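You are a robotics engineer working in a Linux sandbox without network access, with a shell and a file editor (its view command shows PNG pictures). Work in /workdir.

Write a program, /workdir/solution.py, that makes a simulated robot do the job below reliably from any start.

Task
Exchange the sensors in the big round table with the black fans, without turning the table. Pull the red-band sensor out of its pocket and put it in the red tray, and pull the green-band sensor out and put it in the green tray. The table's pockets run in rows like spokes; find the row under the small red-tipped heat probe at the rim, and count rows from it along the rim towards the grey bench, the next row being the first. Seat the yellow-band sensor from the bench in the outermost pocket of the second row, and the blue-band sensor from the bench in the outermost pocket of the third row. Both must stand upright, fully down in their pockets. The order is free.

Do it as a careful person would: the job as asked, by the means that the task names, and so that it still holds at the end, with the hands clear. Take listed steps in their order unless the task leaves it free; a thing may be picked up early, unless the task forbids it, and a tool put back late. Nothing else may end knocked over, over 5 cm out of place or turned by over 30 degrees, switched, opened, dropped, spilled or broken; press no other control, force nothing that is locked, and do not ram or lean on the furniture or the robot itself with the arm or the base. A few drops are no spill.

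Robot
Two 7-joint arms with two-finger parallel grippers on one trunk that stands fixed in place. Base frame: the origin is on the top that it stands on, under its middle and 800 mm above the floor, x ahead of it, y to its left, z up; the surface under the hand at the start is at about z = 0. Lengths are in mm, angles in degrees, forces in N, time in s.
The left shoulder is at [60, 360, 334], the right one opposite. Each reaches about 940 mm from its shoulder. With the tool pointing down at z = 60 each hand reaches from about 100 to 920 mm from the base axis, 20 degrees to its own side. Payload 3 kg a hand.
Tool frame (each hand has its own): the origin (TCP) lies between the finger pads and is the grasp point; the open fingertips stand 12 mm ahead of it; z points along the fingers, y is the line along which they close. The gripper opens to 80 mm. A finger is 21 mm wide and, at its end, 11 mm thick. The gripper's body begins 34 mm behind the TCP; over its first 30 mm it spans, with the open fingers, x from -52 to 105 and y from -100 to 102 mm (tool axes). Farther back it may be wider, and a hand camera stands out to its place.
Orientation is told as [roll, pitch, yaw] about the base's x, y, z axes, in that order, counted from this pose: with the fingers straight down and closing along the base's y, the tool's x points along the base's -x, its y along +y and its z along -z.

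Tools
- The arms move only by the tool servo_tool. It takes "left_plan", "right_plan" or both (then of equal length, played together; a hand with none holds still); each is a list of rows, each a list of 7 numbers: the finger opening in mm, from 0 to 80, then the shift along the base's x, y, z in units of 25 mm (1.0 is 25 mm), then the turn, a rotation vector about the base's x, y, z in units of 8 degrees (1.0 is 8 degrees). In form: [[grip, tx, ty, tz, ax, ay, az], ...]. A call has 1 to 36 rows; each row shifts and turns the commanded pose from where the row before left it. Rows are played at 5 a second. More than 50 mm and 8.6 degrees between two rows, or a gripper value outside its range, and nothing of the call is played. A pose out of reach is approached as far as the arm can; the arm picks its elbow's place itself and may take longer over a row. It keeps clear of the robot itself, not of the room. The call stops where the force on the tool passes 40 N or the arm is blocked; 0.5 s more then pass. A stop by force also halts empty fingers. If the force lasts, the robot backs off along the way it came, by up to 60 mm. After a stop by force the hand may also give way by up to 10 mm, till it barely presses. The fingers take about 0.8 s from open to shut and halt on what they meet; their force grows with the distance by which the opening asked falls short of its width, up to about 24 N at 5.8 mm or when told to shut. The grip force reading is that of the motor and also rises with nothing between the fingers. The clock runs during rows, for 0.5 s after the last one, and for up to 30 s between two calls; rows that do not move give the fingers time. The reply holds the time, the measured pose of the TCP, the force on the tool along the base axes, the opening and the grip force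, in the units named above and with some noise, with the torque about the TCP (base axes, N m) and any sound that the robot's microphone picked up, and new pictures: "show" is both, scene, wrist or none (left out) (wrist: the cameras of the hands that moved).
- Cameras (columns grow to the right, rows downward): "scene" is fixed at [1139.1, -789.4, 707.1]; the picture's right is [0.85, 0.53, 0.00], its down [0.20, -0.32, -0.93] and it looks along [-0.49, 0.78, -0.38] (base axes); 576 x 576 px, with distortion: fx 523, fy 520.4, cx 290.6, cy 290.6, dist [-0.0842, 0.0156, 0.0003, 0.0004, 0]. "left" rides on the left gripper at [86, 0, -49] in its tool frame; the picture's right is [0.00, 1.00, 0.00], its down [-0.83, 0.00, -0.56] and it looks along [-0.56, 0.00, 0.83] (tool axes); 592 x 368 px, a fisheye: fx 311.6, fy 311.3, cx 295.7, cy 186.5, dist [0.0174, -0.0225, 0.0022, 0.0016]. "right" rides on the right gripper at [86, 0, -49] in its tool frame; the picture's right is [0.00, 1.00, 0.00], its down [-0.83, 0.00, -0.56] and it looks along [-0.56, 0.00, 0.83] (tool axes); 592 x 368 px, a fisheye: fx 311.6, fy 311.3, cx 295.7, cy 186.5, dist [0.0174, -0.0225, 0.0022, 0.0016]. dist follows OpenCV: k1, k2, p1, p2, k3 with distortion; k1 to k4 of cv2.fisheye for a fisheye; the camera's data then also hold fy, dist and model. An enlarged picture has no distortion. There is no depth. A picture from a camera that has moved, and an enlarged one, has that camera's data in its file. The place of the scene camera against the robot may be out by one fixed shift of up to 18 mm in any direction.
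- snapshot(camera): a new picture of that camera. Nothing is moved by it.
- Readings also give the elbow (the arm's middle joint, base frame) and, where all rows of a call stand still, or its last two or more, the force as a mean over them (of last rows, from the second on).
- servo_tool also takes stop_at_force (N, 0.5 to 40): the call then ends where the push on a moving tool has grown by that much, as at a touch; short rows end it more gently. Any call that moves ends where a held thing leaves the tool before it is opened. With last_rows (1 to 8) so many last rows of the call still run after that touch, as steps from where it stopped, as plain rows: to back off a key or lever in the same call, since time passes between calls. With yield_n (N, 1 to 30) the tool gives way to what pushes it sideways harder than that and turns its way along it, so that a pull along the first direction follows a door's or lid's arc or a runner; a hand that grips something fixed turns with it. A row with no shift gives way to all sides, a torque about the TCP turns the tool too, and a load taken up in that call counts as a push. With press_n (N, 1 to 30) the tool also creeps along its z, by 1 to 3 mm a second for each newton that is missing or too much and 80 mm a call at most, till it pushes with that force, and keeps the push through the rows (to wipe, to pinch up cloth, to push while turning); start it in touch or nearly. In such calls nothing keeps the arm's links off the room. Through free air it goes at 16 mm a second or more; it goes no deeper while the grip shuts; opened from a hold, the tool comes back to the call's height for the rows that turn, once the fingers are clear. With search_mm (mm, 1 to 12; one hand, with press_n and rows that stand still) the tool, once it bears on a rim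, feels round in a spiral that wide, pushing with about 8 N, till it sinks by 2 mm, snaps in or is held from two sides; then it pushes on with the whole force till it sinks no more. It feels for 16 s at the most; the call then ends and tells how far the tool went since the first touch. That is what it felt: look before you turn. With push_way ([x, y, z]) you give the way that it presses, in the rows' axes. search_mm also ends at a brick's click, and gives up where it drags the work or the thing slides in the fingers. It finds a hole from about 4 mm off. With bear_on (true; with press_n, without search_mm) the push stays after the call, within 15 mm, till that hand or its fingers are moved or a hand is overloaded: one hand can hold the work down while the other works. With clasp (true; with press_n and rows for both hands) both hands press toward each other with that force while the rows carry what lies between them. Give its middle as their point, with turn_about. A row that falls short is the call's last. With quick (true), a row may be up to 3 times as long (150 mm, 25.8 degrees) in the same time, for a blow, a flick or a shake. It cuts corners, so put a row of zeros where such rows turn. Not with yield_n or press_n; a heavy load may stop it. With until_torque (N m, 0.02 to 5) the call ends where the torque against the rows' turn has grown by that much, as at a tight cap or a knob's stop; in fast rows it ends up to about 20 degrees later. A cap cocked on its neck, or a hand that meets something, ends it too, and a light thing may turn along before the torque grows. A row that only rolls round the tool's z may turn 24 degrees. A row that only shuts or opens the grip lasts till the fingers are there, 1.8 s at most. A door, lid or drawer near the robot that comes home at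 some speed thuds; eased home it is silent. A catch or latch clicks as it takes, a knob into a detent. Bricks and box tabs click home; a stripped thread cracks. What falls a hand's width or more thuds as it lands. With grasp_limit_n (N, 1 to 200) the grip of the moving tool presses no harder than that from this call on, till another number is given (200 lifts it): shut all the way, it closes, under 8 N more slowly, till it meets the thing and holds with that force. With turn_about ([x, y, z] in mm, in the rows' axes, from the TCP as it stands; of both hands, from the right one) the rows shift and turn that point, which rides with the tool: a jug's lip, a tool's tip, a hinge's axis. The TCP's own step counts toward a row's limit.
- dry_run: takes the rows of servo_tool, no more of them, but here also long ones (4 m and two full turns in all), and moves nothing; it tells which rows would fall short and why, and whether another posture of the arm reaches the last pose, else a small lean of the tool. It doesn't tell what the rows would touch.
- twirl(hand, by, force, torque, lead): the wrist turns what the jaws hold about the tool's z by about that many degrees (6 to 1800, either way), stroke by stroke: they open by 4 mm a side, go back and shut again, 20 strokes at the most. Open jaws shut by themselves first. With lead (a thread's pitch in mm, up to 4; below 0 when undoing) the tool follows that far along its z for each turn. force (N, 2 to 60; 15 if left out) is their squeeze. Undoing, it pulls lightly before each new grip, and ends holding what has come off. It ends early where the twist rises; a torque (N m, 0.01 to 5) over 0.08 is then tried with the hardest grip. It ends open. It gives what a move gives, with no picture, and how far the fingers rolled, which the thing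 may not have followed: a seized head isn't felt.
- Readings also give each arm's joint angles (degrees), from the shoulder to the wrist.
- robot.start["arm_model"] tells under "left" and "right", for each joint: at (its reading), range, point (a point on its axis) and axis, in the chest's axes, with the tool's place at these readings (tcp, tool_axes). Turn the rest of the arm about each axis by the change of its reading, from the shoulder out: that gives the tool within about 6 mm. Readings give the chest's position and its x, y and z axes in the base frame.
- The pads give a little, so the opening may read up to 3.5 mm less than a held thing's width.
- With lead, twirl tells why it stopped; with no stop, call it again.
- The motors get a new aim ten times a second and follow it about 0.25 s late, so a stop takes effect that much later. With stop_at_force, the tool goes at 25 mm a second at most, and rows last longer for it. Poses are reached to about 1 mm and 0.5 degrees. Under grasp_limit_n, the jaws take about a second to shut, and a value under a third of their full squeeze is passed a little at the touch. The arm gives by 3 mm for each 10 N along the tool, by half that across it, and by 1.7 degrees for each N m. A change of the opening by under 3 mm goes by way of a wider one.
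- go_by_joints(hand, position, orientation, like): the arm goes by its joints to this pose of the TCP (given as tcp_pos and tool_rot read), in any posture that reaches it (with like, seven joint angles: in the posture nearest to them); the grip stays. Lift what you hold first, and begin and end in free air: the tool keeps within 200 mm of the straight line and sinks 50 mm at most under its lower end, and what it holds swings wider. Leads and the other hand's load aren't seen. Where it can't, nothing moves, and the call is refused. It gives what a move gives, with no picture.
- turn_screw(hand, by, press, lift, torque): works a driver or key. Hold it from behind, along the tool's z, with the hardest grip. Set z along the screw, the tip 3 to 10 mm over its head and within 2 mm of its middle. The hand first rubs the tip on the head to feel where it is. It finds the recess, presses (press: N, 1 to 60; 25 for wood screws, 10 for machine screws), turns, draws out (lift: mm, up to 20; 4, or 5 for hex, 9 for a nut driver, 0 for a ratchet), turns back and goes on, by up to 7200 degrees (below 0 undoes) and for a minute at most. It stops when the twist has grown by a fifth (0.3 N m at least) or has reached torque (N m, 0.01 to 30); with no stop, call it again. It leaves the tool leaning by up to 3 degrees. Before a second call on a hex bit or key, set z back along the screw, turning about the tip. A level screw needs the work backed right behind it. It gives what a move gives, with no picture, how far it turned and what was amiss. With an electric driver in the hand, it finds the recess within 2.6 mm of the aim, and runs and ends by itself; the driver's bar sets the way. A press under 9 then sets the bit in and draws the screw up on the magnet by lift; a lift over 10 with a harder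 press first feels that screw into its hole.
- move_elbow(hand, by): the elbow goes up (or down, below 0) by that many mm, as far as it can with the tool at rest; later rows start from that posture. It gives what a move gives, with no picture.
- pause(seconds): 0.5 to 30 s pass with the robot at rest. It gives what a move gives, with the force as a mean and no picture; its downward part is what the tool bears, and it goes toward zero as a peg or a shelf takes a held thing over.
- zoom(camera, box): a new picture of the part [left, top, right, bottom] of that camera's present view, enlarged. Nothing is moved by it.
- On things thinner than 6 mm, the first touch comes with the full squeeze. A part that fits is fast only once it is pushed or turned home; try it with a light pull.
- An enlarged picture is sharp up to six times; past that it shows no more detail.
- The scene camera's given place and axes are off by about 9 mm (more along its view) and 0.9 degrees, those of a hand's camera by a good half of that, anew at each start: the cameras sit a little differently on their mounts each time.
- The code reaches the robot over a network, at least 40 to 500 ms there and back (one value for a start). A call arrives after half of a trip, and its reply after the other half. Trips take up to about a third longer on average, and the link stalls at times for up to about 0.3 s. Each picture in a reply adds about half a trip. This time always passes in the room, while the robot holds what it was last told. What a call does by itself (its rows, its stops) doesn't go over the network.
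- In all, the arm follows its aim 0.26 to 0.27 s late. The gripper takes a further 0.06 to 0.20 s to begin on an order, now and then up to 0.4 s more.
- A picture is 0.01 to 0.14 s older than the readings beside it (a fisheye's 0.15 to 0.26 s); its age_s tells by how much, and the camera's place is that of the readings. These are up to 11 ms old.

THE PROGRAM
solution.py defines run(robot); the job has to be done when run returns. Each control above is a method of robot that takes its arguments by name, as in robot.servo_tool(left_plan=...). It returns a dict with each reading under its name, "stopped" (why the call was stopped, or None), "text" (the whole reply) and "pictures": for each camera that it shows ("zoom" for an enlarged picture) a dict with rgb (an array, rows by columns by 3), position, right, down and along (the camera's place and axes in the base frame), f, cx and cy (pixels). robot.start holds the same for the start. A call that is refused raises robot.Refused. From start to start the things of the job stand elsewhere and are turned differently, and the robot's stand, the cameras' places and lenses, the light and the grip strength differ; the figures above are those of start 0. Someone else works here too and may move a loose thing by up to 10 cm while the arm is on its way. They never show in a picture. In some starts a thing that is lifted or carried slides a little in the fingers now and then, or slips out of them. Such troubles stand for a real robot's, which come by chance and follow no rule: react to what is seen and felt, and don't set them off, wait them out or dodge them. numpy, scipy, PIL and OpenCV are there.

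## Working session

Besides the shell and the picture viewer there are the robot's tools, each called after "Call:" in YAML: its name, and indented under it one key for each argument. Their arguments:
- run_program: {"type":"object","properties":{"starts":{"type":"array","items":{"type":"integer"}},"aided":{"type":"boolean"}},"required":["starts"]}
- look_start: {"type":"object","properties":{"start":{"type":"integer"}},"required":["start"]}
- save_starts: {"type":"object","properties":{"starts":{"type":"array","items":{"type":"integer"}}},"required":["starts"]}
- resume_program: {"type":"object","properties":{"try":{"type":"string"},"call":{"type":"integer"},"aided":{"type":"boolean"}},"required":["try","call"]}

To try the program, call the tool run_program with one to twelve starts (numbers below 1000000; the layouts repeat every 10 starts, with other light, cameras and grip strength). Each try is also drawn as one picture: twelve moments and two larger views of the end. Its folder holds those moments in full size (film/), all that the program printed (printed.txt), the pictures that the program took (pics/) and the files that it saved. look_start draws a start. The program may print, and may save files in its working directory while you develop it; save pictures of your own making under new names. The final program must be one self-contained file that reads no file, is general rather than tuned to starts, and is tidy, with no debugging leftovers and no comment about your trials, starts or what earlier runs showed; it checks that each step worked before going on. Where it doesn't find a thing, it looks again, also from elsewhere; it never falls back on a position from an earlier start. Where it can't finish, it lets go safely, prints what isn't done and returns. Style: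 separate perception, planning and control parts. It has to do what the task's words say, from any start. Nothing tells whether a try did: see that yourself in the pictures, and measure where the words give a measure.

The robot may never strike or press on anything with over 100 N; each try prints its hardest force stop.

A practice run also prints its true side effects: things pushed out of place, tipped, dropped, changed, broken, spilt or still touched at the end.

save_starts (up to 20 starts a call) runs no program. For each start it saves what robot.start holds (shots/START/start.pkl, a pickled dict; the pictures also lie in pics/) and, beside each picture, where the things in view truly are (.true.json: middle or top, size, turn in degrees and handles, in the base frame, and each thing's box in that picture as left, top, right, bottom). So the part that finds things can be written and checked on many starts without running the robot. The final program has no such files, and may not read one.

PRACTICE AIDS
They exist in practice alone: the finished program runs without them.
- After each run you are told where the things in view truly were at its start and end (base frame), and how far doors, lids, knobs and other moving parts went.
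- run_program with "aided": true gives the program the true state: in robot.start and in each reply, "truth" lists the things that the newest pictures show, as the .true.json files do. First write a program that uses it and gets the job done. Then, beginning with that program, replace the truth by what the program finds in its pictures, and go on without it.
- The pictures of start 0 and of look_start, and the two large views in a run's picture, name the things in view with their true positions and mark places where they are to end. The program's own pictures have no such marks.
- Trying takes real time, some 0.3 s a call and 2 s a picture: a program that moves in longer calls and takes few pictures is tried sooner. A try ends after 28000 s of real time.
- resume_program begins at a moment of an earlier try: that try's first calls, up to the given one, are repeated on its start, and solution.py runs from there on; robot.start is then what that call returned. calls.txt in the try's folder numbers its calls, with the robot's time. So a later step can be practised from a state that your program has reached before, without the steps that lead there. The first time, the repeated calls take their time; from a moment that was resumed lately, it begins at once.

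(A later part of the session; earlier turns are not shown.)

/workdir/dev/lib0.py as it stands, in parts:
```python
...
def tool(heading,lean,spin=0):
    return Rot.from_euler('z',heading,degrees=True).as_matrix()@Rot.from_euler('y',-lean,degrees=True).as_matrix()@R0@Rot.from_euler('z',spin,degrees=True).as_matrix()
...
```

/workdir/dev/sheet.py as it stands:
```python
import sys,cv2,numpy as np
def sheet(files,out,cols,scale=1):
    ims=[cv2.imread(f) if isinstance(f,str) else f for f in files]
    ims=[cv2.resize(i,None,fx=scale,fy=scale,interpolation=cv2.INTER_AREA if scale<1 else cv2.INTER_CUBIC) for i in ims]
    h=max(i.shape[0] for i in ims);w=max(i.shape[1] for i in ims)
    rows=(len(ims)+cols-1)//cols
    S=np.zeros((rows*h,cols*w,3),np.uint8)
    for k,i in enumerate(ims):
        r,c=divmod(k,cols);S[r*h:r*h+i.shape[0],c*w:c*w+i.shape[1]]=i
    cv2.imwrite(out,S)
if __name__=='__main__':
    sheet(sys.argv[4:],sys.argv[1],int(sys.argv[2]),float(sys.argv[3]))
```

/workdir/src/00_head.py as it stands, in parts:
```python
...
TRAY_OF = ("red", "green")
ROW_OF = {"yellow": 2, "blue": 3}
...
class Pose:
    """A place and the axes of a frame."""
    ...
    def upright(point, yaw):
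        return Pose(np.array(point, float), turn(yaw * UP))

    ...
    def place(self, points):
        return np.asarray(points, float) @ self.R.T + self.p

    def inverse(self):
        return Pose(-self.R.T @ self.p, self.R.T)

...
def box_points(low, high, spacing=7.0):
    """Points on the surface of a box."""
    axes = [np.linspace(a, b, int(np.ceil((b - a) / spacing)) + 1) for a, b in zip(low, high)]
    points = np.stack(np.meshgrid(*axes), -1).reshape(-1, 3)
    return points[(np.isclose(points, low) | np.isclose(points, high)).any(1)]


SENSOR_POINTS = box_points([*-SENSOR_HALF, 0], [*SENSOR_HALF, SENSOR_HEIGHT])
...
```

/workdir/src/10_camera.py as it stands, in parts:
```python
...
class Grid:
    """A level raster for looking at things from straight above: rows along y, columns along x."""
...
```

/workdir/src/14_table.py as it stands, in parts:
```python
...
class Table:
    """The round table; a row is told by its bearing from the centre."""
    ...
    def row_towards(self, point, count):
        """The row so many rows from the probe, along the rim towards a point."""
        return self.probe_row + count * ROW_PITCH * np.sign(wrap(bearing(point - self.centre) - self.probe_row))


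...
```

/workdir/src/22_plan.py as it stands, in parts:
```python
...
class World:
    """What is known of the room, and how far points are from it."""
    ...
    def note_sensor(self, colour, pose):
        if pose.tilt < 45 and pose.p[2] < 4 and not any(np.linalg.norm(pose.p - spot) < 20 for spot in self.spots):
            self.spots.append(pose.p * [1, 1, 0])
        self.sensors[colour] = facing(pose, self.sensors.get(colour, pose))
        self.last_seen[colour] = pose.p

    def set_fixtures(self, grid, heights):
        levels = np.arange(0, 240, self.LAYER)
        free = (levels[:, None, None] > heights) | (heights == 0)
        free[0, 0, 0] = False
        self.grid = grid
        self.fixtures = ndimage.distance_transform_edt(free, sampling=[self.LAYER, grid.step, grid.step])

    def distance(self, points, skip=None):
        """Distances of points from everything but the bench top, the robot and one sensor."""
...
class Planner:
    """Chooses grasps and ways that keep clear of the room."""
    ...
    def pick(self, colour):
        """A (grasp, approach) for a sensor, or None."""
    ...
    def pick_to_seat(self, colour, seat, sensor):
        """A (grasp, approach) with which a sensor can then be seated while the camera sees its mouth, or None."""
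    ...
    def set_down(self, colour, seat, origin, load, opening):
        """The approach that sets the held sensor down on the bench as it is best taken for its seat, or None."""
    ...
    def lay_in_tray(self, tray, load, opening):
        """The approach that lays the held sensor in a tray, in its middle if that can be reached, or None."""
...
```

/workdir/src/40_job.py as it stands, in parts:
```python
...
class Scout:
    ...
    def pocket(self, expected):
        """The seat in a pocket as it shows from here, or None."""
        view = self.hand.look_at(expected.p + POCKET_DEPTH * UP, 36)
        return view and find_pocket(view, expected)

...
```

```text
truly, at the end (base frame, mm): red-band sensor middle [486.0, 13.0, 10.0], turned 88.0 degrees; red sorting tray middle [479.0, 17.0, 15.0], turned -128.0 degrees; green-band sensor middle [420.0, 177.0, 10.0], turned -81.0 degrees; green sorting tray middle [427.0, 177.0, 15.0], turned -52.0 degrees; yellow-band sensor middle [902.0, 267.0, 142.0], turned 128.0 degrees; fifth outer pocket top [901.0, 267.0, 124.0], turned -142.0 degrees; blue-band sensor middle [851.0, 341.0, 142.0], turned 118.0 degrees; fourth outer pocket top [853.0, 340.0, 124.0], turned -152.0 degrees; tester contact arm middle [442.0, -492.0, 99.0], turned to 150.0 degrees (shut 0.0, open 150.0); home button middle [518.0, -433.0, 57.0], slid to -0.0 (shut 0.0, open 4.0); index button middle [518.0, -387.0, 57.0], slid to -0.0 (shut 0.0, open 4.0); table direction switch middle [518.0, -330.0, 65.0], turned to 0.0 degrees (shut 0.0, open 90.0); work carrier middle [279.0, -420.0, 37.0], turned -90.0 degrees; emergency stop button middle [600.0, -410.0, 80.0], slid to 0.0 (shut 0.0, open 8.0); belt switch middle [518.0, -263.0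, 65.0], turned to 0.0 degrees (shut -50.0, open 50.0); dusting brush middle [410.0, -392.0, 8.0], turned -90.0 degrees
truly, parts that move: main switch turns from 0 (shut) to 90 (open) degrees: 90 at the start, 90 to 90 on the way, 90 at the end; fan switch turns from 0 (shut) to 120 (open) degrees: 0 at the start, 0 to 0 on the way, 0 at the end; belt switch turns from -50 (shut) to 50 (open) degrees: 0 at the start, 0 to 0 on the way, 0 at the end; table direction switch turns from 0 (shut) to 90 (open) degrees: 0 at the start, 0 to 0 on the way, 0 at the end; reset button slides from 0 (shut) to 4 (open) mm: -0 at the start, -0 to -0 on the way, -0 at the end; tester contact arm turns from 0 (shut) to 150 (open) degrees: 150 at the start, 150 to 150 on the way, 150 at the end; home button slides from 0 (shut) to 4 (open) mm: -0 at the start, -0 to -0 on the way, -0 at the end; index button slides from 0 (shut) to 4 (open) mm: -0 at the start, -0 to -0 on the way, -0 at the end
Done: red-band sensor in its tray.
Done: green-band sensor in its tray.
Done: yellow-band sensor seated in row 2.
Done: blue-band sensor seated in row 3.

start 97: the program ran to its end; ended at 389 s after 203 calls; force stops 0; side effects: none; picture: runs/028_start97/film.png
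truly, at the start (base frame, mm): red-band sensor middle [961.0, 354.0, 142.0], turned -41.0 degrees; red sorting tray middle [547.0, 133.0, 16.0], turned -149.0 degrees; green-band sensor middle [820.0, 571.0, 142.0], turned -70.0 degrees; green sorting tray middle [115.0, 159.0, 15.0], turned 113.0 degrees; yellow-band sensor middle [349.0, 222.0, 18.0], turned -42.0 degrees; fifth outer pocket top [901.0, 417.0, 124.0], turned -142.0 degrees; blue-band sensor middle [326.0, 562.0, 18.0], turned 5.0 degrees; fourth outer pocket top [853.0, 490.0, 124.0], turned -152.0 degrees; main switch middle [518.0, 20.0, 65.0], turned to 90.0 degrees (shut 0.0, open 90.0); fan switch middle [518.0, -45.0, 65.0], turned to 0.0 degrees (shut 0.0, open 120.0); belt switch middle [518.0, -113.0, 65.0], turned to 0.0 degrees (shut -50.0, open 50.0); pocket bar middle [315.0, 420.0, 6.0], turned -90.0 degrees; table direction switch middle [518.0, -180.0, 65.0], turned to 0.0 degrees (shut 0.0, open 90.0); reset button middle [579.0, -185.0, 57.0], slid to -0.0 (shut 0.0, open 4.0); pocket bar middle [245.0, 420.0, 6.0], turned -90.0 degrees; bench scale middle [335.0, -35.0, 9.0], turned -90.0 degrees
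truly, at the end (base frame, mm): red-band sensor middle [545.0, 131.0, 11.0], turned 9.0 degrees; red sorting tray middle [547.0, 133.0, 16.0], turned -149.0 degrees; green-band sensor middle [114.0, 158.0, 22.0], turned 86.0 degrees; green sorting tray middle [115.0, 159.0, 15.0], turned 113.0 degrees; yellow-band sensor middle [901.0, 417.0, 142.0], turned 129.0 degrees; fifth outer pocket top [901.0, 417.0, 124.0], turned -142.0 degrees; blue-band sensor middle [853.0, 490.0, 142.0], turned 118.0 degrees; fourth outer pocket top [853.0, 490.0, 124.0], turned -152.0 degrees; tester contact arm middle [442.0, -342.0, 99.0], turned to 150.0 degrees (shut 0.0, open 150.0); test button middle [442.0, -478.0, 42.0], slid to -0.0 (shut 0.0, open 4.0); pocket bar middle [315.0, 420.0, 6.0], turned -90.0 degrees; sensor tester middle [460.0, -435.0, 46.0], turned -90.0 degrees; home button middle [518.0, -283.0, 57.0], slid to -0.0 (shut 0.0, open 4.0); pocket bar middle [245.0, 420.0, 6.0], turned -90.0 degrees; work carrier middle [279.0, -270.0, 37.0], turned -90.0 degrees; index button middle [518.0, -237.0, 57.0], slid to -0.0 (shut 0.0, open 4.0)
truly, parts that move: main switch turns from 0 (shut) to 90 (open) degrees: 90 at the start, 90 to 90 on the way, 90 at the end; fan switch turns from 0 (shut) to 120 (open) degrees: 0 at the start, 0 to 0 on the way, 0 at the end; belt switch turns from -50 (shut) to 50 (open) degrees: 0 at the start, 0 to 0 on the way, 0 at the end; table direction switch turns from 0 (shut) to 90 (open) degrees: 0 at the start, 0 to 0 on the way, 0 at the end; reset button slides from 0 (shut) to 4 (open) mm: -0 at the start, -0 to -0 on the way, -0 at the end; tester contact arm turns from 0 (shut) to 150 (open) degrees: 150 at the start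, 150 to 150 on the way, 150 at the end; test button slides from 0 (shut) to 4 (open) mm: -0 at the start, -0 to -0 on the way, -0 at the end; home button slides from 0 (shut) to 4 (open) mm: -0 at the start, -0 to -0 on the way, -0 at the end
Done: red-band sensor in its tray.
Done: green-band sensor in its tray.
Done: yellow-band sensor seated in row 2.
Done: blue-band sensor seated in row 3.

start 98: the program ran to its end; ended at 375 s after 205 calls; force stops 0; side effects: none; picture: runs/028_start98/film.png
truly, at the start (base frame, mm): red-band sensor middle [911.0, 304.0, 142.0], turned -41.0 degrees; red sorting tray middle [489.0, 159.0, 15.0], turned 135.0 degrees; green-band sensor middle [770.0, 521.0, 142.0], turned -70.0 degrees; green sorting tray middle [289.0, 191.0, 15.0], turned 93.0 degrees; yellow-band sensor middle [535.0, 408.0, 18.0], turned -83.0 degrees; fifth outer pocket top [851.0, 367.0, 124.0], turned -142.0 degrees; blue-band sensor middle [565.0, 333.0, 18.0], turned 143.0 degrees; fourth outer pocket top [803.0, 440.0, 124.0], turned -152.0 degrees; main switch middle [468.0, -30.0, 65.0], turned to 90.0 degrees (shut 0.0, open 90.0); fan switch middle [468.0, -95.0, 65.0], turned to 0.0 degrees (shut 0.0, open 120.0); belt switch middle [468.0, -163.0, 65.0], turned to 0.0 degrees (shut -50.0, open 50.0); pocket bar middle [265.0, 370.0, 6.0], turned -90.0 degrees; pocket bar middle [195.0, 370.0, 6.0], turned -90.0 degrees; table direction switch middle [468.0, -230.0, 65.0], turned to 0.0 degrees (shut 0.0, open 90.0); reset button middle [529.0, -235.0, 57.0], slid to -0.0 (shut 0.0, open 4.0); bench scale middle [285.0, -85.0, 9.0], turned -90.0 degrees
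truly, at the end (base frame, mm): red-band sensor middle [489.0, 151.0, 10.0], turned 108.0 degrees; red sorting tray middle [489.0, 159.0, 15.0], turned 135.0 degrees; green-band sensor middle [295.0, 189.0, 22.0], turned 79.0 degrees; green sorting tray middle [289.0, 191.0, 15.0], turned 93.0 degrees; yellow-band sensor middle [852.0, 366.0, 142.0], turned 129.0 degrees; fifth outer pocket top [851.0, 367.0, 124.0], turned -142.0 degrees; blue-band sensor middle [804.0, 440.0, 142.0], turned 118.0 degrees; fourth outer pocket top [803.0, 440.0, 124.0], turned -152.0 degrees; tester contact arm middle [392.0, -392.0, 99.0], turned to 150.0 degrees (shut 0.0, open 150.0); home button middle [468.0, -333.0, 57.0], slid to -0.0 (shut 0.0, open 4.0); emergency stop button middle [550.0, -310.0, 80.0], slid to 0.0 (shut 0.0, open 8.0); test button middle [392.0, -528.0, 42.0], slid to -0.0 (shut 0.0, open 4.0); index button middle [468.0, -287.0, 57.0], slid to -0.0 (shut 0.0, open 4.0); sensor tester middle [410.0, -485.0, 46.0], turned -90.0 degrees; table direction switch middle [468.0, -230.0, 65.0], turned to 0.0 degrees (shut 0.0, open 90.0); pocket bar middle [265.0, 370.0, 6.0], turned -90.0 degrees
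truly, parts that move: main switch turns from 0 (shut) to 90 (open) degrees: 90 at the start, 90 to 90 on the way, 90 at the end; fan switch turns from 0 (shut) to 120 (open) degrees: 0 at the start, 0 to 0 on the way, 0 at the end; belt switch turns from -50 (shut) to 50 (open) degrees: 0 at the start, 0 to 0 on the way, 0 at the end; table direction switch turns from 0 (shut) to 90 (open) degrees: 0 at the start, 0 to 0 on the way, 0 at the end; reset button slides from 0 (shut) to 4 (open) mm: -0 at the start, -0 to -0 on the way, -0 at the end; tester contact arm turns from 0 (shut) to 150 (open) degrees: 150 at the start, 150 to 150 on the way, 150 at the end; home button slides from 0 (shut) to 4 (open) mm: -0 at the start, -0 to -0 on the way, -0 at the end; emergency stop button slides from 0 (shut) to 8 (open) mm: 0 at the start, 0 to 0 on the way, 0 at the end
yellow-band sensor: the sensor slipped out of the fingers
Done: red-band sensor in its tray.
Done: green-band sensor in its tray.
Done: yellow-band sensor seated in row 2.
Done: blue-band sensor seated in row 3.

start 99: the program ran to its end; ended at 376 s after 184 calls; force stops 0; side effects: none; picture: runs/028_start99/film.png
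truly, at the start (base frame, mm): red-band sensor middle [938.0, 266.0, 138.0], turned -127.0 degrees; red sorting tray middle [619.0, 201.0, 15.0], turned 106.0 degrees; green-band sensor middle [820.0, 471.0, 142.0], turned -70.0 degrees; green sorting tray middle [376.0, 113.0, 15.0], turned -88.0 degrees; yellow-band sensor middle [415.0, 250.0, 18.0], turned 138.0 degrees; fifth outer pocket top [901.0, 317.0, 124.0], turned -142.0 degrees; blue-band sensor middle [396.0, 289.0, 18.0], turned -17.0 degrees; fourth outer pocket top [853.0, 390.0, 124.0], turned -152.0 degrees; main switch middle [518.0, -80.0, 65.0], turned to 90.0 degrees (shut 0.0, open 90.0); fan switch middle [518.0, -145.0, 65.0], turned to 0.0 degrees (shut 0.0, open 120.0); belt switch middle [518.0, -213.0, 65.0], turned to 0.0 degrees (shut -50.0, open 50.0)
truly, at the end (base frame, mm): red-band sensor middle [622.0, 206.0, 18.0], turned -44.0 degrees; red sorting tray middle [619.0, 201.0, 15.0], turned 106.0 degrees; green-band sensor middle [378.0, 112.0, 10.0], turned -90.0 degrees; green sorting tray middle [376.0, 113.0, 15.0], turned -88.0 degrees; yellow-band sensor middle [901.0, 317.0, 142.0], turned -51.0 degrees; fifth outer pocket top [901.0, 317.0, 124.0], turned -142.0 degrees; blue-band sensor middle [853.0, 390.0, 142.0], turned 118.0 degrees; fourth outer pocket top [853.0, 390.0, 124.0], turned -152.0 degrees; tester contact arm middle [442.0, -442.0, 99.0], turned to 150.0 degrees (shut 0.0, open 150.0); home button middle [518.0, -383.0, 57.0], slid to -0.0 (shut 0.0, open 4.0); index button middle [518.0, -337.0, 57.0], slid to -0.0 (shut 0.0, open 4.0); work carrier middle [279.0, -370.0, 37.0], turned -90.0 degrees; table direction switch middle [518.0, -280.0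, 65.0], turned to 0.0 degrees (shut 0.0, open 90.0); emergency stop button middle [600.0, -360.0, 80.0], slid to 0.0 (shut 0.0, open 8.0); test button middle [442.0, -578.0, 42.0], slid to -0.0 (shut 0.0, open 4.0); dusting brush middle [410.0, -342.0, 8.0], turned -90.0 degrees
truly, parts that move: main switch turns from 0 (shut) to 90 (open) degrees: 90 at the start, 90 to 90 on the way, 90 at the end; fan switch turns from 0 (shut) to 120 (open) degrees: 0 at the start, 0 to 0 on the way, 0 at the end; belt switch turns from -50 (shut) to 50 (open) degrees: 0 at the start, 0 to 0 on the way, 0 at the end; tester contact arm turns from 0 (shut) to 150 (open) degrees: 150 at the start, 150 to 150 on the way, 150 at the end; home button slides from 0 (shut) to 4 (open) mm: -0 at the start, -0 to -0 on the way, -0 at the end; index button slides from 0 (shut) to 4 (open) mm: -0 at the start, -0 to -0 on the way, -0 at the end; table direction switch turns from 0 (shut) to 90 (open) degrees: 0 at the start, 0 to 0 on the way, 0 at the end; emergency stop button slides from 0 (shut) to 8 (open) mm: 0 at the start, 0 to 0 on the way, 0 at the end
Done: red-band sensor in its tray.
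Done: green-band sensor in its tray.
Done: yellow-band sensor seated in row 2.
Done: blue-band sensor seated in row 3.

start 100: the program ran to its end; ended at 345 s after 177 calls; force stops 0; side effects: none; picture: runs/028_start100/film.png
truly, at the start (base frame, mm): red-band sensor middle [961.0, 304.0, 142.0], turned -41.0 degrees; red sorting tray middle [551.0, 79.0, 16.0], turned 38.0 degrees; green-band sensor middle [820.0, 521.0, 142.0], turned -70.0 degrees; green sorting tray middle [131.0, 170.0, 15.0], turned -67.0 degrees; yellow-band sensor middle [359.0, 236.0, 18.0], turned -78.0 degrees; fifth outer pocket top [901.0, 367.0, 124.0], turned -142.0 degrees; blue-band sensor middle [396.0, 187.0, 18.0], turned 65.0 degrees; fourth outer pocket top [853.0, 440.0, 124.0], turned -152.0 degrees; main switch middle [518.0, -30.0, 65.0], turned to 90.0 degrees (shut 0.0, open 90.0); fan switch middle [518.0, -95.0, 65.0], turned to 0.0 degrees (shut 0.0, open 120.0); work carrier middle [560.0, 791.0, 93.0], turned -155.0 degrees; pocket bar middle [315.0, 370.0, 6.0], turned -90.0 degrees; belt switch middle [518.0, -163.0, 65.0], turned to 0.0 degrees (shut -50.0, open 50.0); pocket bar middle [245.0, 370.0, 6.0], turned -90.0 degrees
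truly, at the end (base frame, mm): red-band sensor middle [546.0, 76.0, 11.0], turned 17.0 degrees; red sorting tray middle [552.0, 79.0, 16.0], turned 38.0 degrees; green-band sensor middle [133.0, 172.0, 22.0], turned 71.0 degrees; green sorting tray middle [131.0, 170.0, 15.0], turned -67.0 degrees; yellow-band sensor middle [901.0, 367.0, 142.0], turned 128.0 degrees; fifth outer pocket top [901.0, 367.0, 124.0], turned -142.0 degrees; blue-band sensor middle [854.0, 440.0, 142.0], turned -62.0 degrees; fourth outer pocket top [853.0, 440.0, 124.0], turned -152.0 degrees; tester contact arm middle [442.0, -392.0, 99.0], turned to 150.0 degrees (shut 0.0, open 150.0); home button middle [518.0, -333.0, 57.0], slid to -0.0 (shut 0.0, open 4.0); test button middle [442.0, -528.0, 42.0], slid to -0.0 (shut 0.0, open 4.0); work carrier middle [279.0, -320.0, 37.0], turned -90.0 degrees; index button middle [518.0, -287.0, 57.0], slid to -0.0 (shut 0.0, open 4.0); sensor tester middle [460.0, -485.0, 46.0], turned -90.0 degrees; emergency stop button middle [600.0, -310.0, 80.0], slid to 0.0 (shut 0.0, open 8.0); table direction switch middle [518.0, -230.0, 65.0], turned to 0.0 degrees (shut 0.0, open 90.0)
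truly, parts that move: main switch turns from 0 (shut) to 90 (open) degrees: 90 at the start, 90 to 90 on the way, 90 at the end; fan switch turns from 0 (shut) to 120 (open) degrees: 0 at the start, 0 to 0 on the way, 0 at the end; belt switch turns from -50 (shut) to 50 (open) degrees: 0 at the start, 0 to 0 on the way, 0 at the end; tester contact arm turns from 0 (shut) to 150 (open) degrees: 150 at the start, 150 to 150 on the way, 150 at the end; home button slides from 0 (shut) to 4 (open) mm: -0 at the start, -0 to -0 on the way, -0 at the end; test button slides from 0 (shut) to 4 (open) mm: -0 at the start, -0 to -0 on the way, -0 at the end; index button slides from 0 (shut) to 4 (open) mm: -0 at the start, -0 to -0 on the way, -0 at the end; emergency stop button slides from 0 (shut) to 8 (open) mm: 0 at the start, 0 to 0 on the way, 0 at the end
Done: red-band sensor in its tray.
Done: green-band sensor in its tray.
Done: yellow-band sensor seated in row 2.
Done: blue-band sensor seated in row 3.

start 101: the program ran to its end; ended at 357 s after 196 calls; force stops 0; side effects: none; picture: runs/028_start101/film.png
truly, at the start (base frame, mm): red-band sensor middle [961.0, 304.0, 142.0], turned -41.0 degrees; red sorting tray middle [389.0, 123.0, 15.0], turned 100.0 degrees; green-band sensor middle [819.0, 521.0, 142.0], turned -70.0 degrees; green sorting tray middle [157.0, 7.0, 15.0], turned 87.0 degrees; yellow-band sensor middle [583.0, 355.0, 18.0], turned -32.0 degrees; fifth outer pocket top [901.0, 367.0, 124.0], turned -142.0 degrees; blue-band sensor middle [605.0, 230.0, 18.0], turned 18.0 degrees; fourth outer pocket top [853.0, 440.0, 124.0], turned -152.0 degrees; main switch middle [518.0, -30.0, 65.0], turned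 to 90.0 degrees (shut 0.0, open 90.0); fan switch middle [518.0, -95.0, 65.0], turned to 0.0 degrees (shut 0.0, open 120.0); belt switch middle [518.0, -163.0, 65.0], turned to 0.0 degrees (shut -50.0, open 50.0); pocket bar middle [315.0, 370.0, 6.0], turned -90.0 degrees; table direction switch middle [518.0, -230.0, 65.0], turned to 0.0 degrees (shut 0.0, open 90.0); pocket bar middle [245.0, 370.0, 6.0], turned -90.0 degrees; reset button middle [579.0, -235.0, 57.0], slid to -0.0 (shut 0.0, open 4.0); bench scale middle [335.0, -85.0, 9.0], turned -90.0 degrees
truly, at the end (base frame, mm): red-band sensor middle [382.0, 129.0, 10.0], turned -101.0 degrees; red sorting tray middle [389.0, 123.0, 15.0], turned 100.0 degrees; green-band sensor middle [150.0, 11.0, 10.0], turned -108.0 degrees; green sorting tray middle [157.0, 7.0, 15.0], turned 87.0 degrees; yellow-band sensor middle [901.0, 367.0, 142.0], turned 129.0 degrees; fifth outer pocket top [901.0, 367.0, 124.0], turned -142.0 degrees; blue-band sensor middle [853.0, 440.0, 142.0], turned -62.0 degrees; fourth outer pocket top [853.0, 440.0, 124.0], turned -152.0 degrees; tester contact arm middle [442.0, -392.0, 99.0], turned to 150.0 degrees (shut 0.0, open 150.0); home button middle [518.0, -333.0, 57.0], slid to -0.0 (shut 0.0, open 4.0); test button middle [442.0, -528.0, 42.0], slid to -0.0 (shut 0.0, open 4.0); pocket bar middle [315.0, 370.0, 6.0], turned -90.0 degrees; pocket bar middle [245.0, 370.0, 6.0], turned -90.0 degrees; work carrier middle [279.0, -320.0, 37.0], turned -90.0 degrees; sensor tester middle [460.0, -485.0, 46.0], turned -90.0 degrees; index button middle [518.0, -287.0, 57.0], slid to -0.0 (shut 0.0, open 4.0)
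truly, parts that move: main switch turns from 0 (shut) to 90 (open) degrees: 90 at the start, 90 to 90 on the way, 90 at the end; fan switch turns from 0 (shut) to 120 (open) degrees: 0 at the start, 0 to 0 on the way, 0 at the end; belt switch turns from -50 (shut) to 50 (open) degrees: 0 at the start, 0 to 0 on the way, 0 at the end; table direction switch turns from 0 (shut) to 90 (open) degrees: 0 at the start, 0 to 0 on the way, 0 at the end; reset button slides from 0 (shut) to 4 (open) mm: -0 at the start, -0 to -0 on the way, -0 at the end; tester contact arm turns from 0 (shut) to 150 (open) degrees: 150 at the start, 150 to 150 on the way, 150 at the end; home button slides from 0 (shut) to 4 (open) mm: -0 at the start, -0 to -0 on the way, -0 at the end; test button slides from 0 (shut) to 4 (open) mm: -0 at the start, -0 to -0 on the way, -0 at the end
Done: red-band sensor in its tray.
Done: green-band sensor in its tray.
Done: yellow-band sensor seated in row 2.
Done: blue-band sensor seated in row 3.
```

```bash
cd /workdir; cat dev/off.py | head -40; echo ------; cat dev/t14.py; echo ------; cat dev/t24.py; echo -----; grep -E "REFUSED|!" runs/028_start*/log.txt | cut -c1-200 | head -20
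```

```text
import sys,json,glob,time,pickle
sys.path.insert(0,'/workdir/dev')
exec(compile("".join(open(f).read() for f in sorted(glob.glob(__import__("os").environ.get("SRC","/workdir/src")+"/*.py"))),"all","exec"))
from sheet import sheet
CAM_IN_TOOL=Pose(np.array([86.,0,-49]),Rotation.from_matrix(np.array([[0,1,0],[-.827,0,-.562],[-.562,0,.827]]).T).as_matrix())
def loadpic(f,cam,opening=80):
    p=json.load(open(f[:-4]+'.json'));p['rgb']=cv2.imread(f)[:,:,::-1]
    t=Pose(np.array(p['position']),Rotation.from_matrix(np.array([p['right'],p['down'],p['along']]).T).as_matrix())
    v=View(p,cam,t@CAM_IN_TOOL.inverse(),opening);v.name=f.split('/')[-1][:-4];return v
def truth(start):
    T={}
    for c in('scene','left','right'):
        for t in json.load(open(f'/workdir/shots/{start%10}/pics/000_{c}.true.json'))['things']: T.setdefault(t['name'],t)
    return T
np.set_printoptions(suppress=True,precision=2,linewidth=160)
def survey(run):
    cam=HandCamera(cv2.imread(f'/workdir/runs/{run}/pics/000_left.png')[:,:,::-1]);V=[loadpic(f,cam) for f in sorted(glob.glob(f'/workdir/runs/{run}/pics/*_left.png'))[1:]]
    import os
    if os.path.exists(f'/workdir/runs/{run}/err.npy'): cam.error=np.load(f'/workdir/runs/{run}/err.npy')
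    return cam,V
def loadpkl(f,cam,opening=80):
    p=pickle.load(open(f,'rb'))
    t=Pose(np.array(p['position']),Rotation.from_matrix(np.array([p['right'],p['down'],p['along']]).T).as_matrix())
    return View(p,cam,t@CAM_IN_TOOL.inverse(),opening)
def draw(v,pts,col=(0,255,255),im=None,r=1):
    im=v.rgb[:,:,::-1].copy() if im is None else im
    for p in v.project(pts).reshape(-1,2): cv2.circle(im,(int(round(p[0])),int(round(p[1]))),r,col,-1)
    return im
LOG=print
------
exec(open('dev/off.py').read())
st=pickle.load(open('shots/0/start.pkl','rb'));arm=Arm(st,'left')
def world(s):
    T=truth(s);W=World(arm.shoulder);d=np.array(T['fifth outer pocket']['top'])-[901,367,124]
    W.table=Table(np.array([1293.5,676.5,120])+d,-121.7)
    g=Grid([0,-250],[800,850],3.);xy=g.xy-d[:2]
    h=55.*((abs(xy[...,0]-560)<95)&(xy[...,1]<22))+22*((abs(xy[...,0]-518)<22)&(xy[...,1]<-10))+130*(np.hypot(xy[...,0]-400,xy[...,1]-1080)<340)
    W.set_fixtures(g,h)
    for c in('red','green'):t=T[c+' sorting tray'];W.trays[c]=Pose.upright([*t['centre'][:2],0],t['yaw'])
    for c in BAND_RGB:t=T[c+'-band sensor'];W.sensors[c]=Pose.upright(np.array(t['centre'])-18*UP,t['yaw'])
    return W
def desc(W,w,op,c):
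    R=w.goal.R;return f"h{bearing(R[:,2]):.0f} l{tool_lean(w.goal):.0f} {'F' if R[2,0]>0 else 'U'} room{w.room:.0f} {w.joints.round().astype(int).tolist()}"
if __name__=='__main__':
  for s in map(int,sys.argv[1:]):
    W=world(s);P=Planner(arm,W);q=P.posture(Pose(np.array([780.,400,300]),tool_axes(15,40,180)))
    def go(w,op,load=None):
        global q
        r=P.route(q,w.joints,op,load);q=w.joints;return 'NOROUTE' if r is None else len(r)
    for c in('red','green'):
        t=time.time();r=P.pick(c)
        if r is None: print(s,c,'NONE');continue
        g,w=r;a=desc(W,w,g.opening,c),go(w,g.opening);del W.sensors[c];w2=P.lay_in_tray(W.trays[c],g.tool.inverse(),g.width+10)
        print(s,c,g.width,round(g.tool.place([0,0,4])[2],1),*a,'|',w2 and desc(W,w2,g.opening,c),w2 and go(w2,26,g.tool.inverse()),round(time.time()-t,1))
    for c,k in(('yellow',2),('blue',3)):
        seat=W.table.pocket(W.table.row_towards(np.zeros(3),k));t=time.time();r=P.pick_to_seat(c,seat,W.sensors[c])
        if r is None: print(s,c,'NONE');continue
        g,w=r;a=desc(W,w,g.opening,c),go(w,g.opening);del W.sensors[c];w2=P.stand(both_ways(seat),g.tool.inverse(),g.width+10)
        print(s,c,round(g.tool.place([0,0,4])[2],1),*a,'|',desc(W,w2,g.opening,c),go(w2,26,g.tool.inverse()),round(time.time()-t,1));W.sensors[c]=seat
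------
# Monte Carlo: a loose thing is moved by up to 100 mm; is there a plan?
exec(open('dev/t14.py').read().split("if __name__")[0])
from multiprocessing import Pool
def one(k):
    rng=np.random.default_rng(k);s=k%10;W=world(s);P=Planner(arm,W)
    for c in ROW_OF:W.note_sensor(c,W.sensors[c])
    d=W.table.centre-[1293.5,676.5,120]
    kind=['yellow','blue','red','green'][(k//10)%4];D=W.sensors if kind in ROW_OF else W.trays;old=D.pop(kind)
    for _ in range(100):
        new=Pose.upright(old.p+rng.uniform(40,100)*unit(rng.uniform(0,360)),old.yaw+rng.uniform(-40,40))
        pts=new.place(SENSOR_POINTS if kind in ROW_OF else box_points([-55,-40,0],[55,40,30]))
        if W.distance(pts).min()>10 and pts[:,0].max()<650+d[0] and np.linalg.norm(pts[:,:2],axis=1).min()>60 and all(np.linalg.norm(t.p-new.p)>50 for t in W.trays.values()):break
    D[kind]=new;out=[];t=time.time()
    if kind in TRAY_OF:
        g,w=P.pick(kind);w2=P.lay_in_tray(new,g.tool.inverse(),g.width+13);return k,kind,new.p.round(),'ok' if w2 else 'NOTRAY'
    for c in TRAY_OF: del W.sensors[c]
    seats={c:W.table.pocket(W.table.row_towards(np.zeros(3),n)) for c,n in ROW_OF.items()}
    R={c:P.pick_to_seat(c,seats[c],W.sensors[c]) for c in ROW_OF}
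    for c in sorted(ROW_OF,key=lambda c:-min(R[c][1].room,14) if R[c] else 0):
        r=P.pick_to_seat(c,seats[c],W.sensors[c])
        if r: out.append('ok')
        else:
            r=P.pick(c)
            if not r: out.append('NOPICK');continue
            o=W.sensors.pop(c);w=P.set_down(c,seats[c],o,r[0].tool.inverse(),r[0].width+13);out.append('turn' if w else 'NOTURN')
        W.sensors[c]=seats[c]
    return k,kind,new.p.round(),*out,round(time.time()-t)
if __name__=='__main__':
    for r in Pool(2).imap_unordered(one,range(int(sys.argv[1]),int(sys.argv[2]))): print(r,flush=True)
-----
runs/028_start101/log.txt:  REFUSED 183 it found no way there; nothing moved {'position': array([155.3, -91.5, 190.9]), 'like': array([ 81.3,  26.7,   0. , 104.1,  -6.8,  98.8,  -6.7])}
runs/028_start101/log.txt:  REFUSED 184 it found no way there; nothing moved {'position': array([155.3, -91.5, 190.9]), 'like': array([ 81.3,  26.7,   0. , 104.1,  -6.8,  98.8,  -6.7])}
runs/028_start101/log.txt:  REFUSED 185 it found no way there; nothing moved {'position': array([155.3, -91.5, 190.9]), 'like': array([ 81.3,  26.7,   0. , 104.1,  -6.8,  98.8,  -6.7])}
runs/028_start101/log.txt:  REFUSED 186 it found no way there; nothing moved {'position': array([155.3, -91.5, 190.9]), 'like': array([ 81.3,  26.7,   0. , 104.1,  -6.8,  98.8,  -6.7])}
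runs/028_start101/log.txt: ! 186 _check the arm can't get to its place
runs/028_start101/log.txt: ! 186 travel the arm can't get to its place
runs/028_start91/log.txt:  REFUSED 172 it found no way there; nothing moved {'position': array([157.1, -90.1, 192.2]), 'like': array([ 81.1,  26.4,   0. , 104.3,  -6.9,  98.9,  -6.8])}
runs/028_start91/log.txt:  REFUSED 173 it found no way there; nothing moved {'position': array([157.1, -90.1, 192.2]), 'like': array([ 81.1,  26.4,   0. , 104.3,  -6.9,  98.9,  -6.8])}
runs/028_start91/log.txt:  REFUSED 174 it found no way there; nothing moved {'position': array([157.1, -90.1, 192.2]), 'like': array([ 81.1,  26.4,   0. , 104.3,  -6.9,  98.9,  -6.8])}
runs/028_start91/log.txt:  REFUSED 175 it found no way there; nothing moved {'position': array([157.1, -90.1, 192.2]), 'like': array([ 81.1,  26.4,   0. , 104.3,  -6.9,  98.9,  -6.8])}
runs/028_start91/log.txt: ! 175 _check the arm can't get to its place
runs/028_start91/log.txt: ! 175 travel the arm can't get to its place
runs/028_start92/log.txt: ! 162 seat it has to be taken hold of in another way
runs/028_start94/log.txt:  REFUSED 116 it found no way there; nothing moved {'position': array([871.4, 346.3, 213.8]), 'like': array([   2.4,   43.7,    1. ,   80.3,  -49.4,   33.8, -103.2])}
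runs/028_start97/log.txt:  REFUSED 101 it found no way there; nothing moved {'position': array([ 97.1, 151.7,  98.2]), 'like': array([ 79.1,  10. ,  25.6, 158.4, 142.5, -27. , -16.1])}
runs/028_start97/log.txt:  REFUSED 102 it found no way there; nothing moved {'position': array([ 97.1, 151.7,  98.2]), 'like': array([ 79.1,  10. ,  25.6, 158.4, 142.5, -27. , -16.1])}
runs/028_start97/log.txt:  REFUSED 102 it found no way there; nothing moved {'position': array([319.8,  -2.6, 130.1]), 'like': array([ 53.5,  13.3,  19.3, 146.9,  88. , -19.7, -38.9])}
runs/028_start97/log.txt:  REFUSED 104 it found no way there; nothing moved {'position': array([ 97.1, 151.7,  98.2]), 'like': array([ 79.1,  10. ,  25.6, 158.4, 142.5, -27. , -16.1])}
runs/028_start97/log.txt:  REFUSED 105 it found no way there; nothing moved {'position': array([ 97.1, 151.7,  98.2]), 'like': array([ 79.1,  10. ,  25.6, 158.4, 142.5, -27. , -16.1])}
runs/028_start97/log.txt: ! 105 _check the arm can't get to its place
```

```bash
cd /workdir && sed -n '/close green/,/close yellow/p' runs/028_start97/log.txt | cut -c1-210; echo; sed -n '/close green/,/in place green/p' runs/026_start87/log.txt | cut -c1-210; cat dev/t48.py | head -40
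```

```text
#98 t194 close green True w26.9 h20 l45 load [-17.3  -0.   21.3] q[ -23.   47.    1.   89.  -72.   -1. -111.]
  REFUSED 101 it found no way there; nothing moved {'position': array([ 97.1, 151.7,  98.2]), 'like': array([ 79.1,  10. ,  25.6, 158.4, 142.5, -27. , -16.1])}
  REFUSED 102 it found no way there; nothing moved {'position': array([ 97.1, 151.7,  98.2]), 'like': array([ 79.1,  10. ,  25.6, 158.4, 142.5, -27. , -16.1])}
  REFUSED 102 it found no way there; nothing moved {'position': array([319.8,  -2.6, 130.1]), 'like': array([ 53.5,  13.3,  19.3, 146.9,  88. , -19.7, -38.9])}
  REFUSED 104 it found no way there; nothing moved {'position': array([ 97.1, 151.7,  98.2]), 'like': array([ 79.1,  10. ,  25.6, 158.4, 142.5, -27. , -16.1])}
  REFUSED 105 it found no way there; nothing moved {'position': array([ 97.1, 151.7,  98.2]), 'like': array([ 79.1,  10. ,  25.6, 158.4, 142.5, -27. , -16.1])}
 ! 105 _check the arm can't get to its place
 ! 105 travel the arm can't get to its place
  REFUSED 105 it found no way there; nothing moved {'position': array([146.6, 155.1,  95.3]), 'like': array([ 88.8,  -5.1, -39.3, 168.1,  30.8,  50.8,  16.9])}
  REFUSED 105 it found no way there; nothing moved {'position': array([223.2,  36.8,  89.7]), 'like': array([ 76. ,   3.3,  -6.9, 160.4,  72.9,  13.5,  -5.4])}
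  #110 tray green [113.3 157.7   0. ] y112.5 t0.0
#112 t245 release [114.5 159.1   5.6] y-96.2 t5.1
  #116 tray green [113.7 157.6   0. ] y112.9 t0.0
#117 in place green True
  #122 confirm blue True [325.1 560.5  -0.3] y5.3 t0.0
  #125 confirm blue True [325.4 560.5  -0.2] y5.2 t0.0
#127 t270 close blue True w27.0 h-85 l40 load [-15.7  -0.   22.8] q[-45.  22.  -3. 145.  39.  50.  12.]
  #131 load True [-14.9   1.   21.5] [ 0.1 -2.  -0.1] w27.0 at [320.8 592.9  65.4] y5.2 t1.9
  #136 pocket [852.5 489.3 124.7] y-62.1 t0.0
  #137 load True [-17.1   0.7  21.9] [ 0.1  0.3 -0.1] w27.0 at [822.2 474.5 184.6] y118.1 t2.1
  #138 load False [-17.1   0.7  21.9] [ 0.1  0.3 -0.1] w27.0 at [852.8 489.4 144.4] y117.8 t0.3
  #140 load False [-17.1   0.7  21.9] [ 0.1  0.3 -0.1] w27.0 at [853.  488.6 124. ] y117.7 t0.2
#140 t293 release [853.  488.6 124. ] y117.7 t0.2
  #145 confirm blue True [852.4 488.8 123.4] y117.7 t0.0
  #146 pocket [852.5 489.4 124.4] y-62.2 t0.0
#146 in place blue True
  #152 confirm yellow True [347.9 220.9  -0.1] y137.6 t0.0
  #155 confirm yellow True [347.9 220.7  -0.1] y137.6 t0.0
#157 t320 close yellow True w26.9 h-132 l40 load [-15.7  -0.   22.8] q[ 11.  19.   2. 151.  51.  45.  13.]

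#91 t166 close green True w26.9 h20 l45 load [-17.3  -0.   21.3] q[ -22.   46.    0.   89.  -70.   -1. -112.]
  #96 tray green [113.9 160.2   0. ] y112.8 t0.0
#98 t194 release [113.1 161.1  10.7] y-156.9 t4.9
  #102 tray green [114.2 159.8   0. ] y113.0 t0.0
#103 in place green True
# Monte Carlo: a sensor lies somewhere on the bench
exec(open('dev/t14.py').read().split("if __name__")[0])
from multiprocessing import Pool
def one(k):
    rng=np.random.default_rng(k);s=k%10;W=world(s);P=Planner(arm,W)
    for c in ROW_OF:W.note_sensor(c,W.sensors[c])
    d=W.table.centre-[1293.5,676.5,120]
    c=['yellow','blue','red','green'][(k//10)%4];old=W.sensors.pop(c)
    for _ in range(100):
        new=Pose(np.mean(W.spots,0)+rng.uniform(-150,130,3)*[1,1,0]+[0,0,5.5],turn(rng.uniform(0,360)*UP)@turn([0,90,0]))
        if abs(support_of(new)[2])>1:new=new.nudged([0,0,0,0,0,90])
        pts=new.place(SENSOR_POINTS)
        if W.distance(pts).min()>3 and pts[:,0].max()<650+d[0] and all(np.linalg.norm(t.p-new.p)>55 for t in W.trays.values()):break
    W.sensors[c]=new;out=[];t=time.time()
    q=next(P.viewpoints(new.p,260,CAM_IN_TOOL,np.array(st['left_joint angles'])))
    def go(w,op,load=None):
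        nonlocal q
        r=P.route(q,w.joints,op,load);q=w.joints;return 'NOROUTE' if r is None else len(r)
    if c in TRAY_OF:
        r=P.pick(c)
        if not r: return k,c,new.p.round(),'NOPICK'
        g,w=r;a=go(w,g.opening);del W.sensors[c];w2=P.lay_in_tray(W.trays[c],g.tool.inverse(),g.width+13)
        return k,c,new.p.round(),g.width,round(g.tool.p[2]),desc(W,w,0,0),a,'|',*((desc(W,w2,0,0),go(w2,g.width,g.tool.inverse())) if w2 else ['NOTRAY']),round(time.time()-t)
    for x in TRAY_OF: del W.sensors[x]
    seats={x:W.table.pocket(W.table.row_towards(np.zeros(3),n)) for x,n in ROW_OF.items()}
    if k%3==0:
        o=[x for x in ROW_OF if x!=c][0];W.sensors[o]=seats[o]
    r=P.pick_to_seat(c,seats[c],new)
    if r:
        g,w=r;a=go(w,g.opening);del W.sensors[c];w2=P.stand(both_ways(seats[c]),g.tool.inverse(),g.width+13)
        return k,c,new.p.round(),g.width,round(g.tool.p[2]),desc(W,w,0,0),a,'|',desc(W,w2,0,0),go(w2,g.width,g.tool.inverse()),round(time.time()-t)
    r=P.pick(c)
    if not r: return k,c,new.p.round(),'NOPICK'
    o=W.sensors.pop(c);w=P.set_down(c,seats[c],o,r[0].tool.inverse(),r[0].width+13)
    return k,c,new.p.round(),'turn' if w else 'NOTURN',r[0].width,desc(W,r[1],0,0),w and desc(W,w,0,0),round(time.time()-t)
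if __name__=='__main__':
    for r in Pool(2).imap_unordered(one,range(int(sys.argv[1]),int(sys.argv[2]))): print(*r,flush=True)
```

View /workdir/runs/028_start97/film.png

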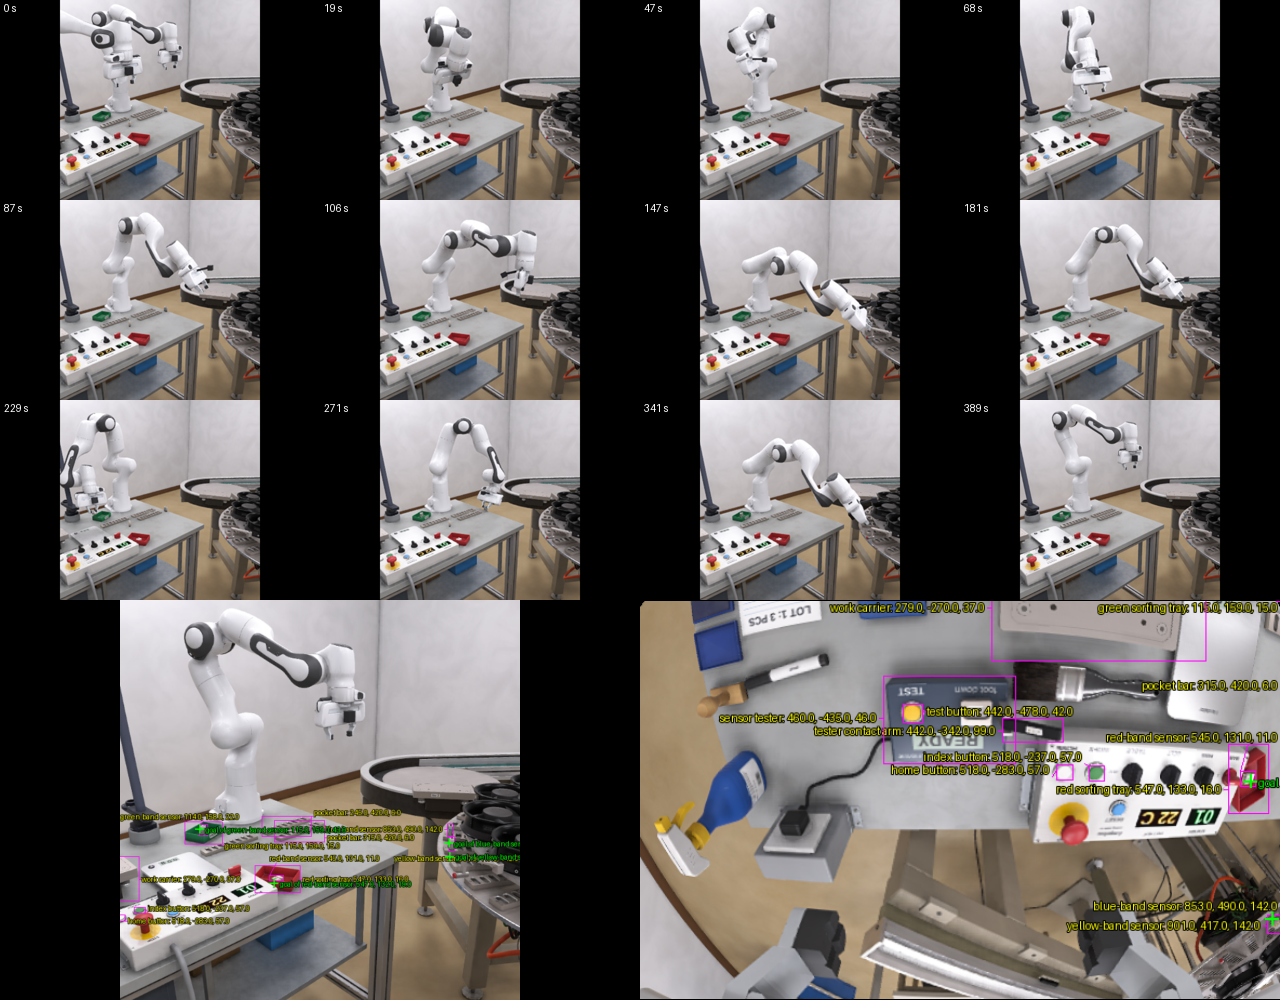

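```bash
cd /workdir && cat > dev/t57.py <<'EOF'
# made-up layouts: stand shifts and random places; is there a plan for every step?
exec(open('dev/t14.py').read().split("if __name__")[0])
from multiprocessing import Pool
def made(d,rng):
    W=World(arm.shoulder);d=np.r_[d,0]
    W.table=Table(np.array([1293.5,676.5,120])+d,-121.7)
    g=Grid([-100,-350],[800,950],3.);xy=g.xy-d[:2]
    W.set_fixtures(g,55.*((abs(xy[...,0]-560)<95)&(xy[...,1]<22))+22*((abs(xy[...,0]-518)<22)&(xy[...,1]<-10))+130*(np.hypot(xy[...,0]-400,xy[...,1]-1080)<340))
    W.sensors['red']=Pose.upright(np.array([961,304,124])+d,-41);W.sensors['green']=Pose.upright(np.array([819.5,521,124])+d,-70)
    for c,mid,half,kind in(('red',(500,150),(130,110),1),('green',(270,140),(170,150),1),('yellow',(480,330),(160,200),0),('blue',(470,340),(160,200),0)):
        for _ in range(500):
            new=Pose.upright(np.r_[mid+rng.uniform(-1,1,2)*half,0]+d,rng.uniform(0,360))
            pts=new.place(box_points([-55,-40,0],[55,40,30]) if kind else SENSOR_POINTS);q=pts-d
            bars=((q[:,0]>222)&(q[:,0]<338)&(q[:,1]>270)&(q[:,1]<470)).any()
            if W.distance(pts).min()>12 and not bars and q[:,0].max()<670 and np.linalg.norm(pts[:,:2],axis=1).min()>75 and np.linalg.norm(pts[:,:2]-arm.shoulder[:2],axis=1).min()>130 and all(np.linalg.norm(t.p-new.p)>70 for t in W.trays.values()):break
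        if kind: W.trays[c]=new
        else: W.note_sensor(c,new)
    return W
SH=[(x,y) for x in(-100,-50,0,50) for y in(-150,-100,-50,0,50,100)]
def one(k):
    rng=np.random.default_rng(k);d=SH[k%len(SH)];W=made(d,rng);P=Planner(arm,W);out=[];t=time.time()
    for c in TRAY_OF:
        r=P.pick(c)
        if not r: out.append(f'NOPICK-{c}');continue
        del W.sensors[c];w2=P.lay_in_tray(W.trays[c],r[0].tool.inverse(),r[0].width+13);out.append('ok' if w2 else f'NOTRAY{W.trays[c].p.round()}')
    seats={c:W.table.pocket(W.table.row_towards(W.bench,n)) for c,n in ROW_OF.items()}
    R={c:P.pick_to_seat(c,seats[c],W.sensors[c]) for c in ROW_OF}
    for c in sorted(ROW_OF,key=lambda c:-min(R[c][1].room,14) if R[c] else 0):
        r=P.pick_to_seat(c,seats[c],W.sensors[c])
        if r: out.append('ok')
        else:
            r=P.pick(c)
            if not r: out.append(f'NOPICK-{c}{W.sensors[c].p.round()}');continue
            o=W.sensors.pop(c);w=P.set_down(c,seats[c],o,r[0].tool.inverse(),r[0].width+13)
            again=w and P.pick_to_seat(c,seats[c],w.goal@r[0].tool.inverse())
            out.append('turn' if again else f'NOTURN-{c}')
        W.sensors[c]=seats[c]
    return k,d,*out,round(time.time()-t)
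if __name__=='__main__':
    for r in Pool(2).imap_unordered(one,range(int(sys.argv[1]),int(sys.argv[2]))): print(*r,flush=True)
EOF
OMP_NUM_THREADS=1 timeout 560 python3 dev/t57.py 0 96 > /tmp/t57.txt 2>&1; wc -l /tmp/t57.txt; grep -c turn /tmp/t57.txt; grep -E "NO|Error" /tmp/t57.txt | sort -k2,3
```

```text
53 /tmp/t57.txt
2
12 (0, -150) NOPICK-red ok ok ok 8
36 (0, -150) NOPICK-red ok ok ok 9
19 (50, -100) NOPICK-red ok ok ok 7
43 (50, -100) NOPICK-red ok ok ok 7
18 (50, -150) NOPICK-red ok ok NOTURN-yellow 13
42 (50, -150) NOPICK-red ok ok NOTURN-yellow 10
20 (50, -50) NOPICK-red ok ok ok 6
44 (50, -50) NOPICK-red ok ok ok 6
21 (50, 0) NOPICK-red ok ok ok 11
45 (50, 0) NOPICK-red ok ok ok 6
23 (50, 100) NOPICK-red ok ok ok 13
47 (50, 100) NOPICK-red ok ok ok 8
22 (50, 50) NOPICK-red ok ok ok 6
46 (50, 50) NOPICK-red ok ok ok 7
```

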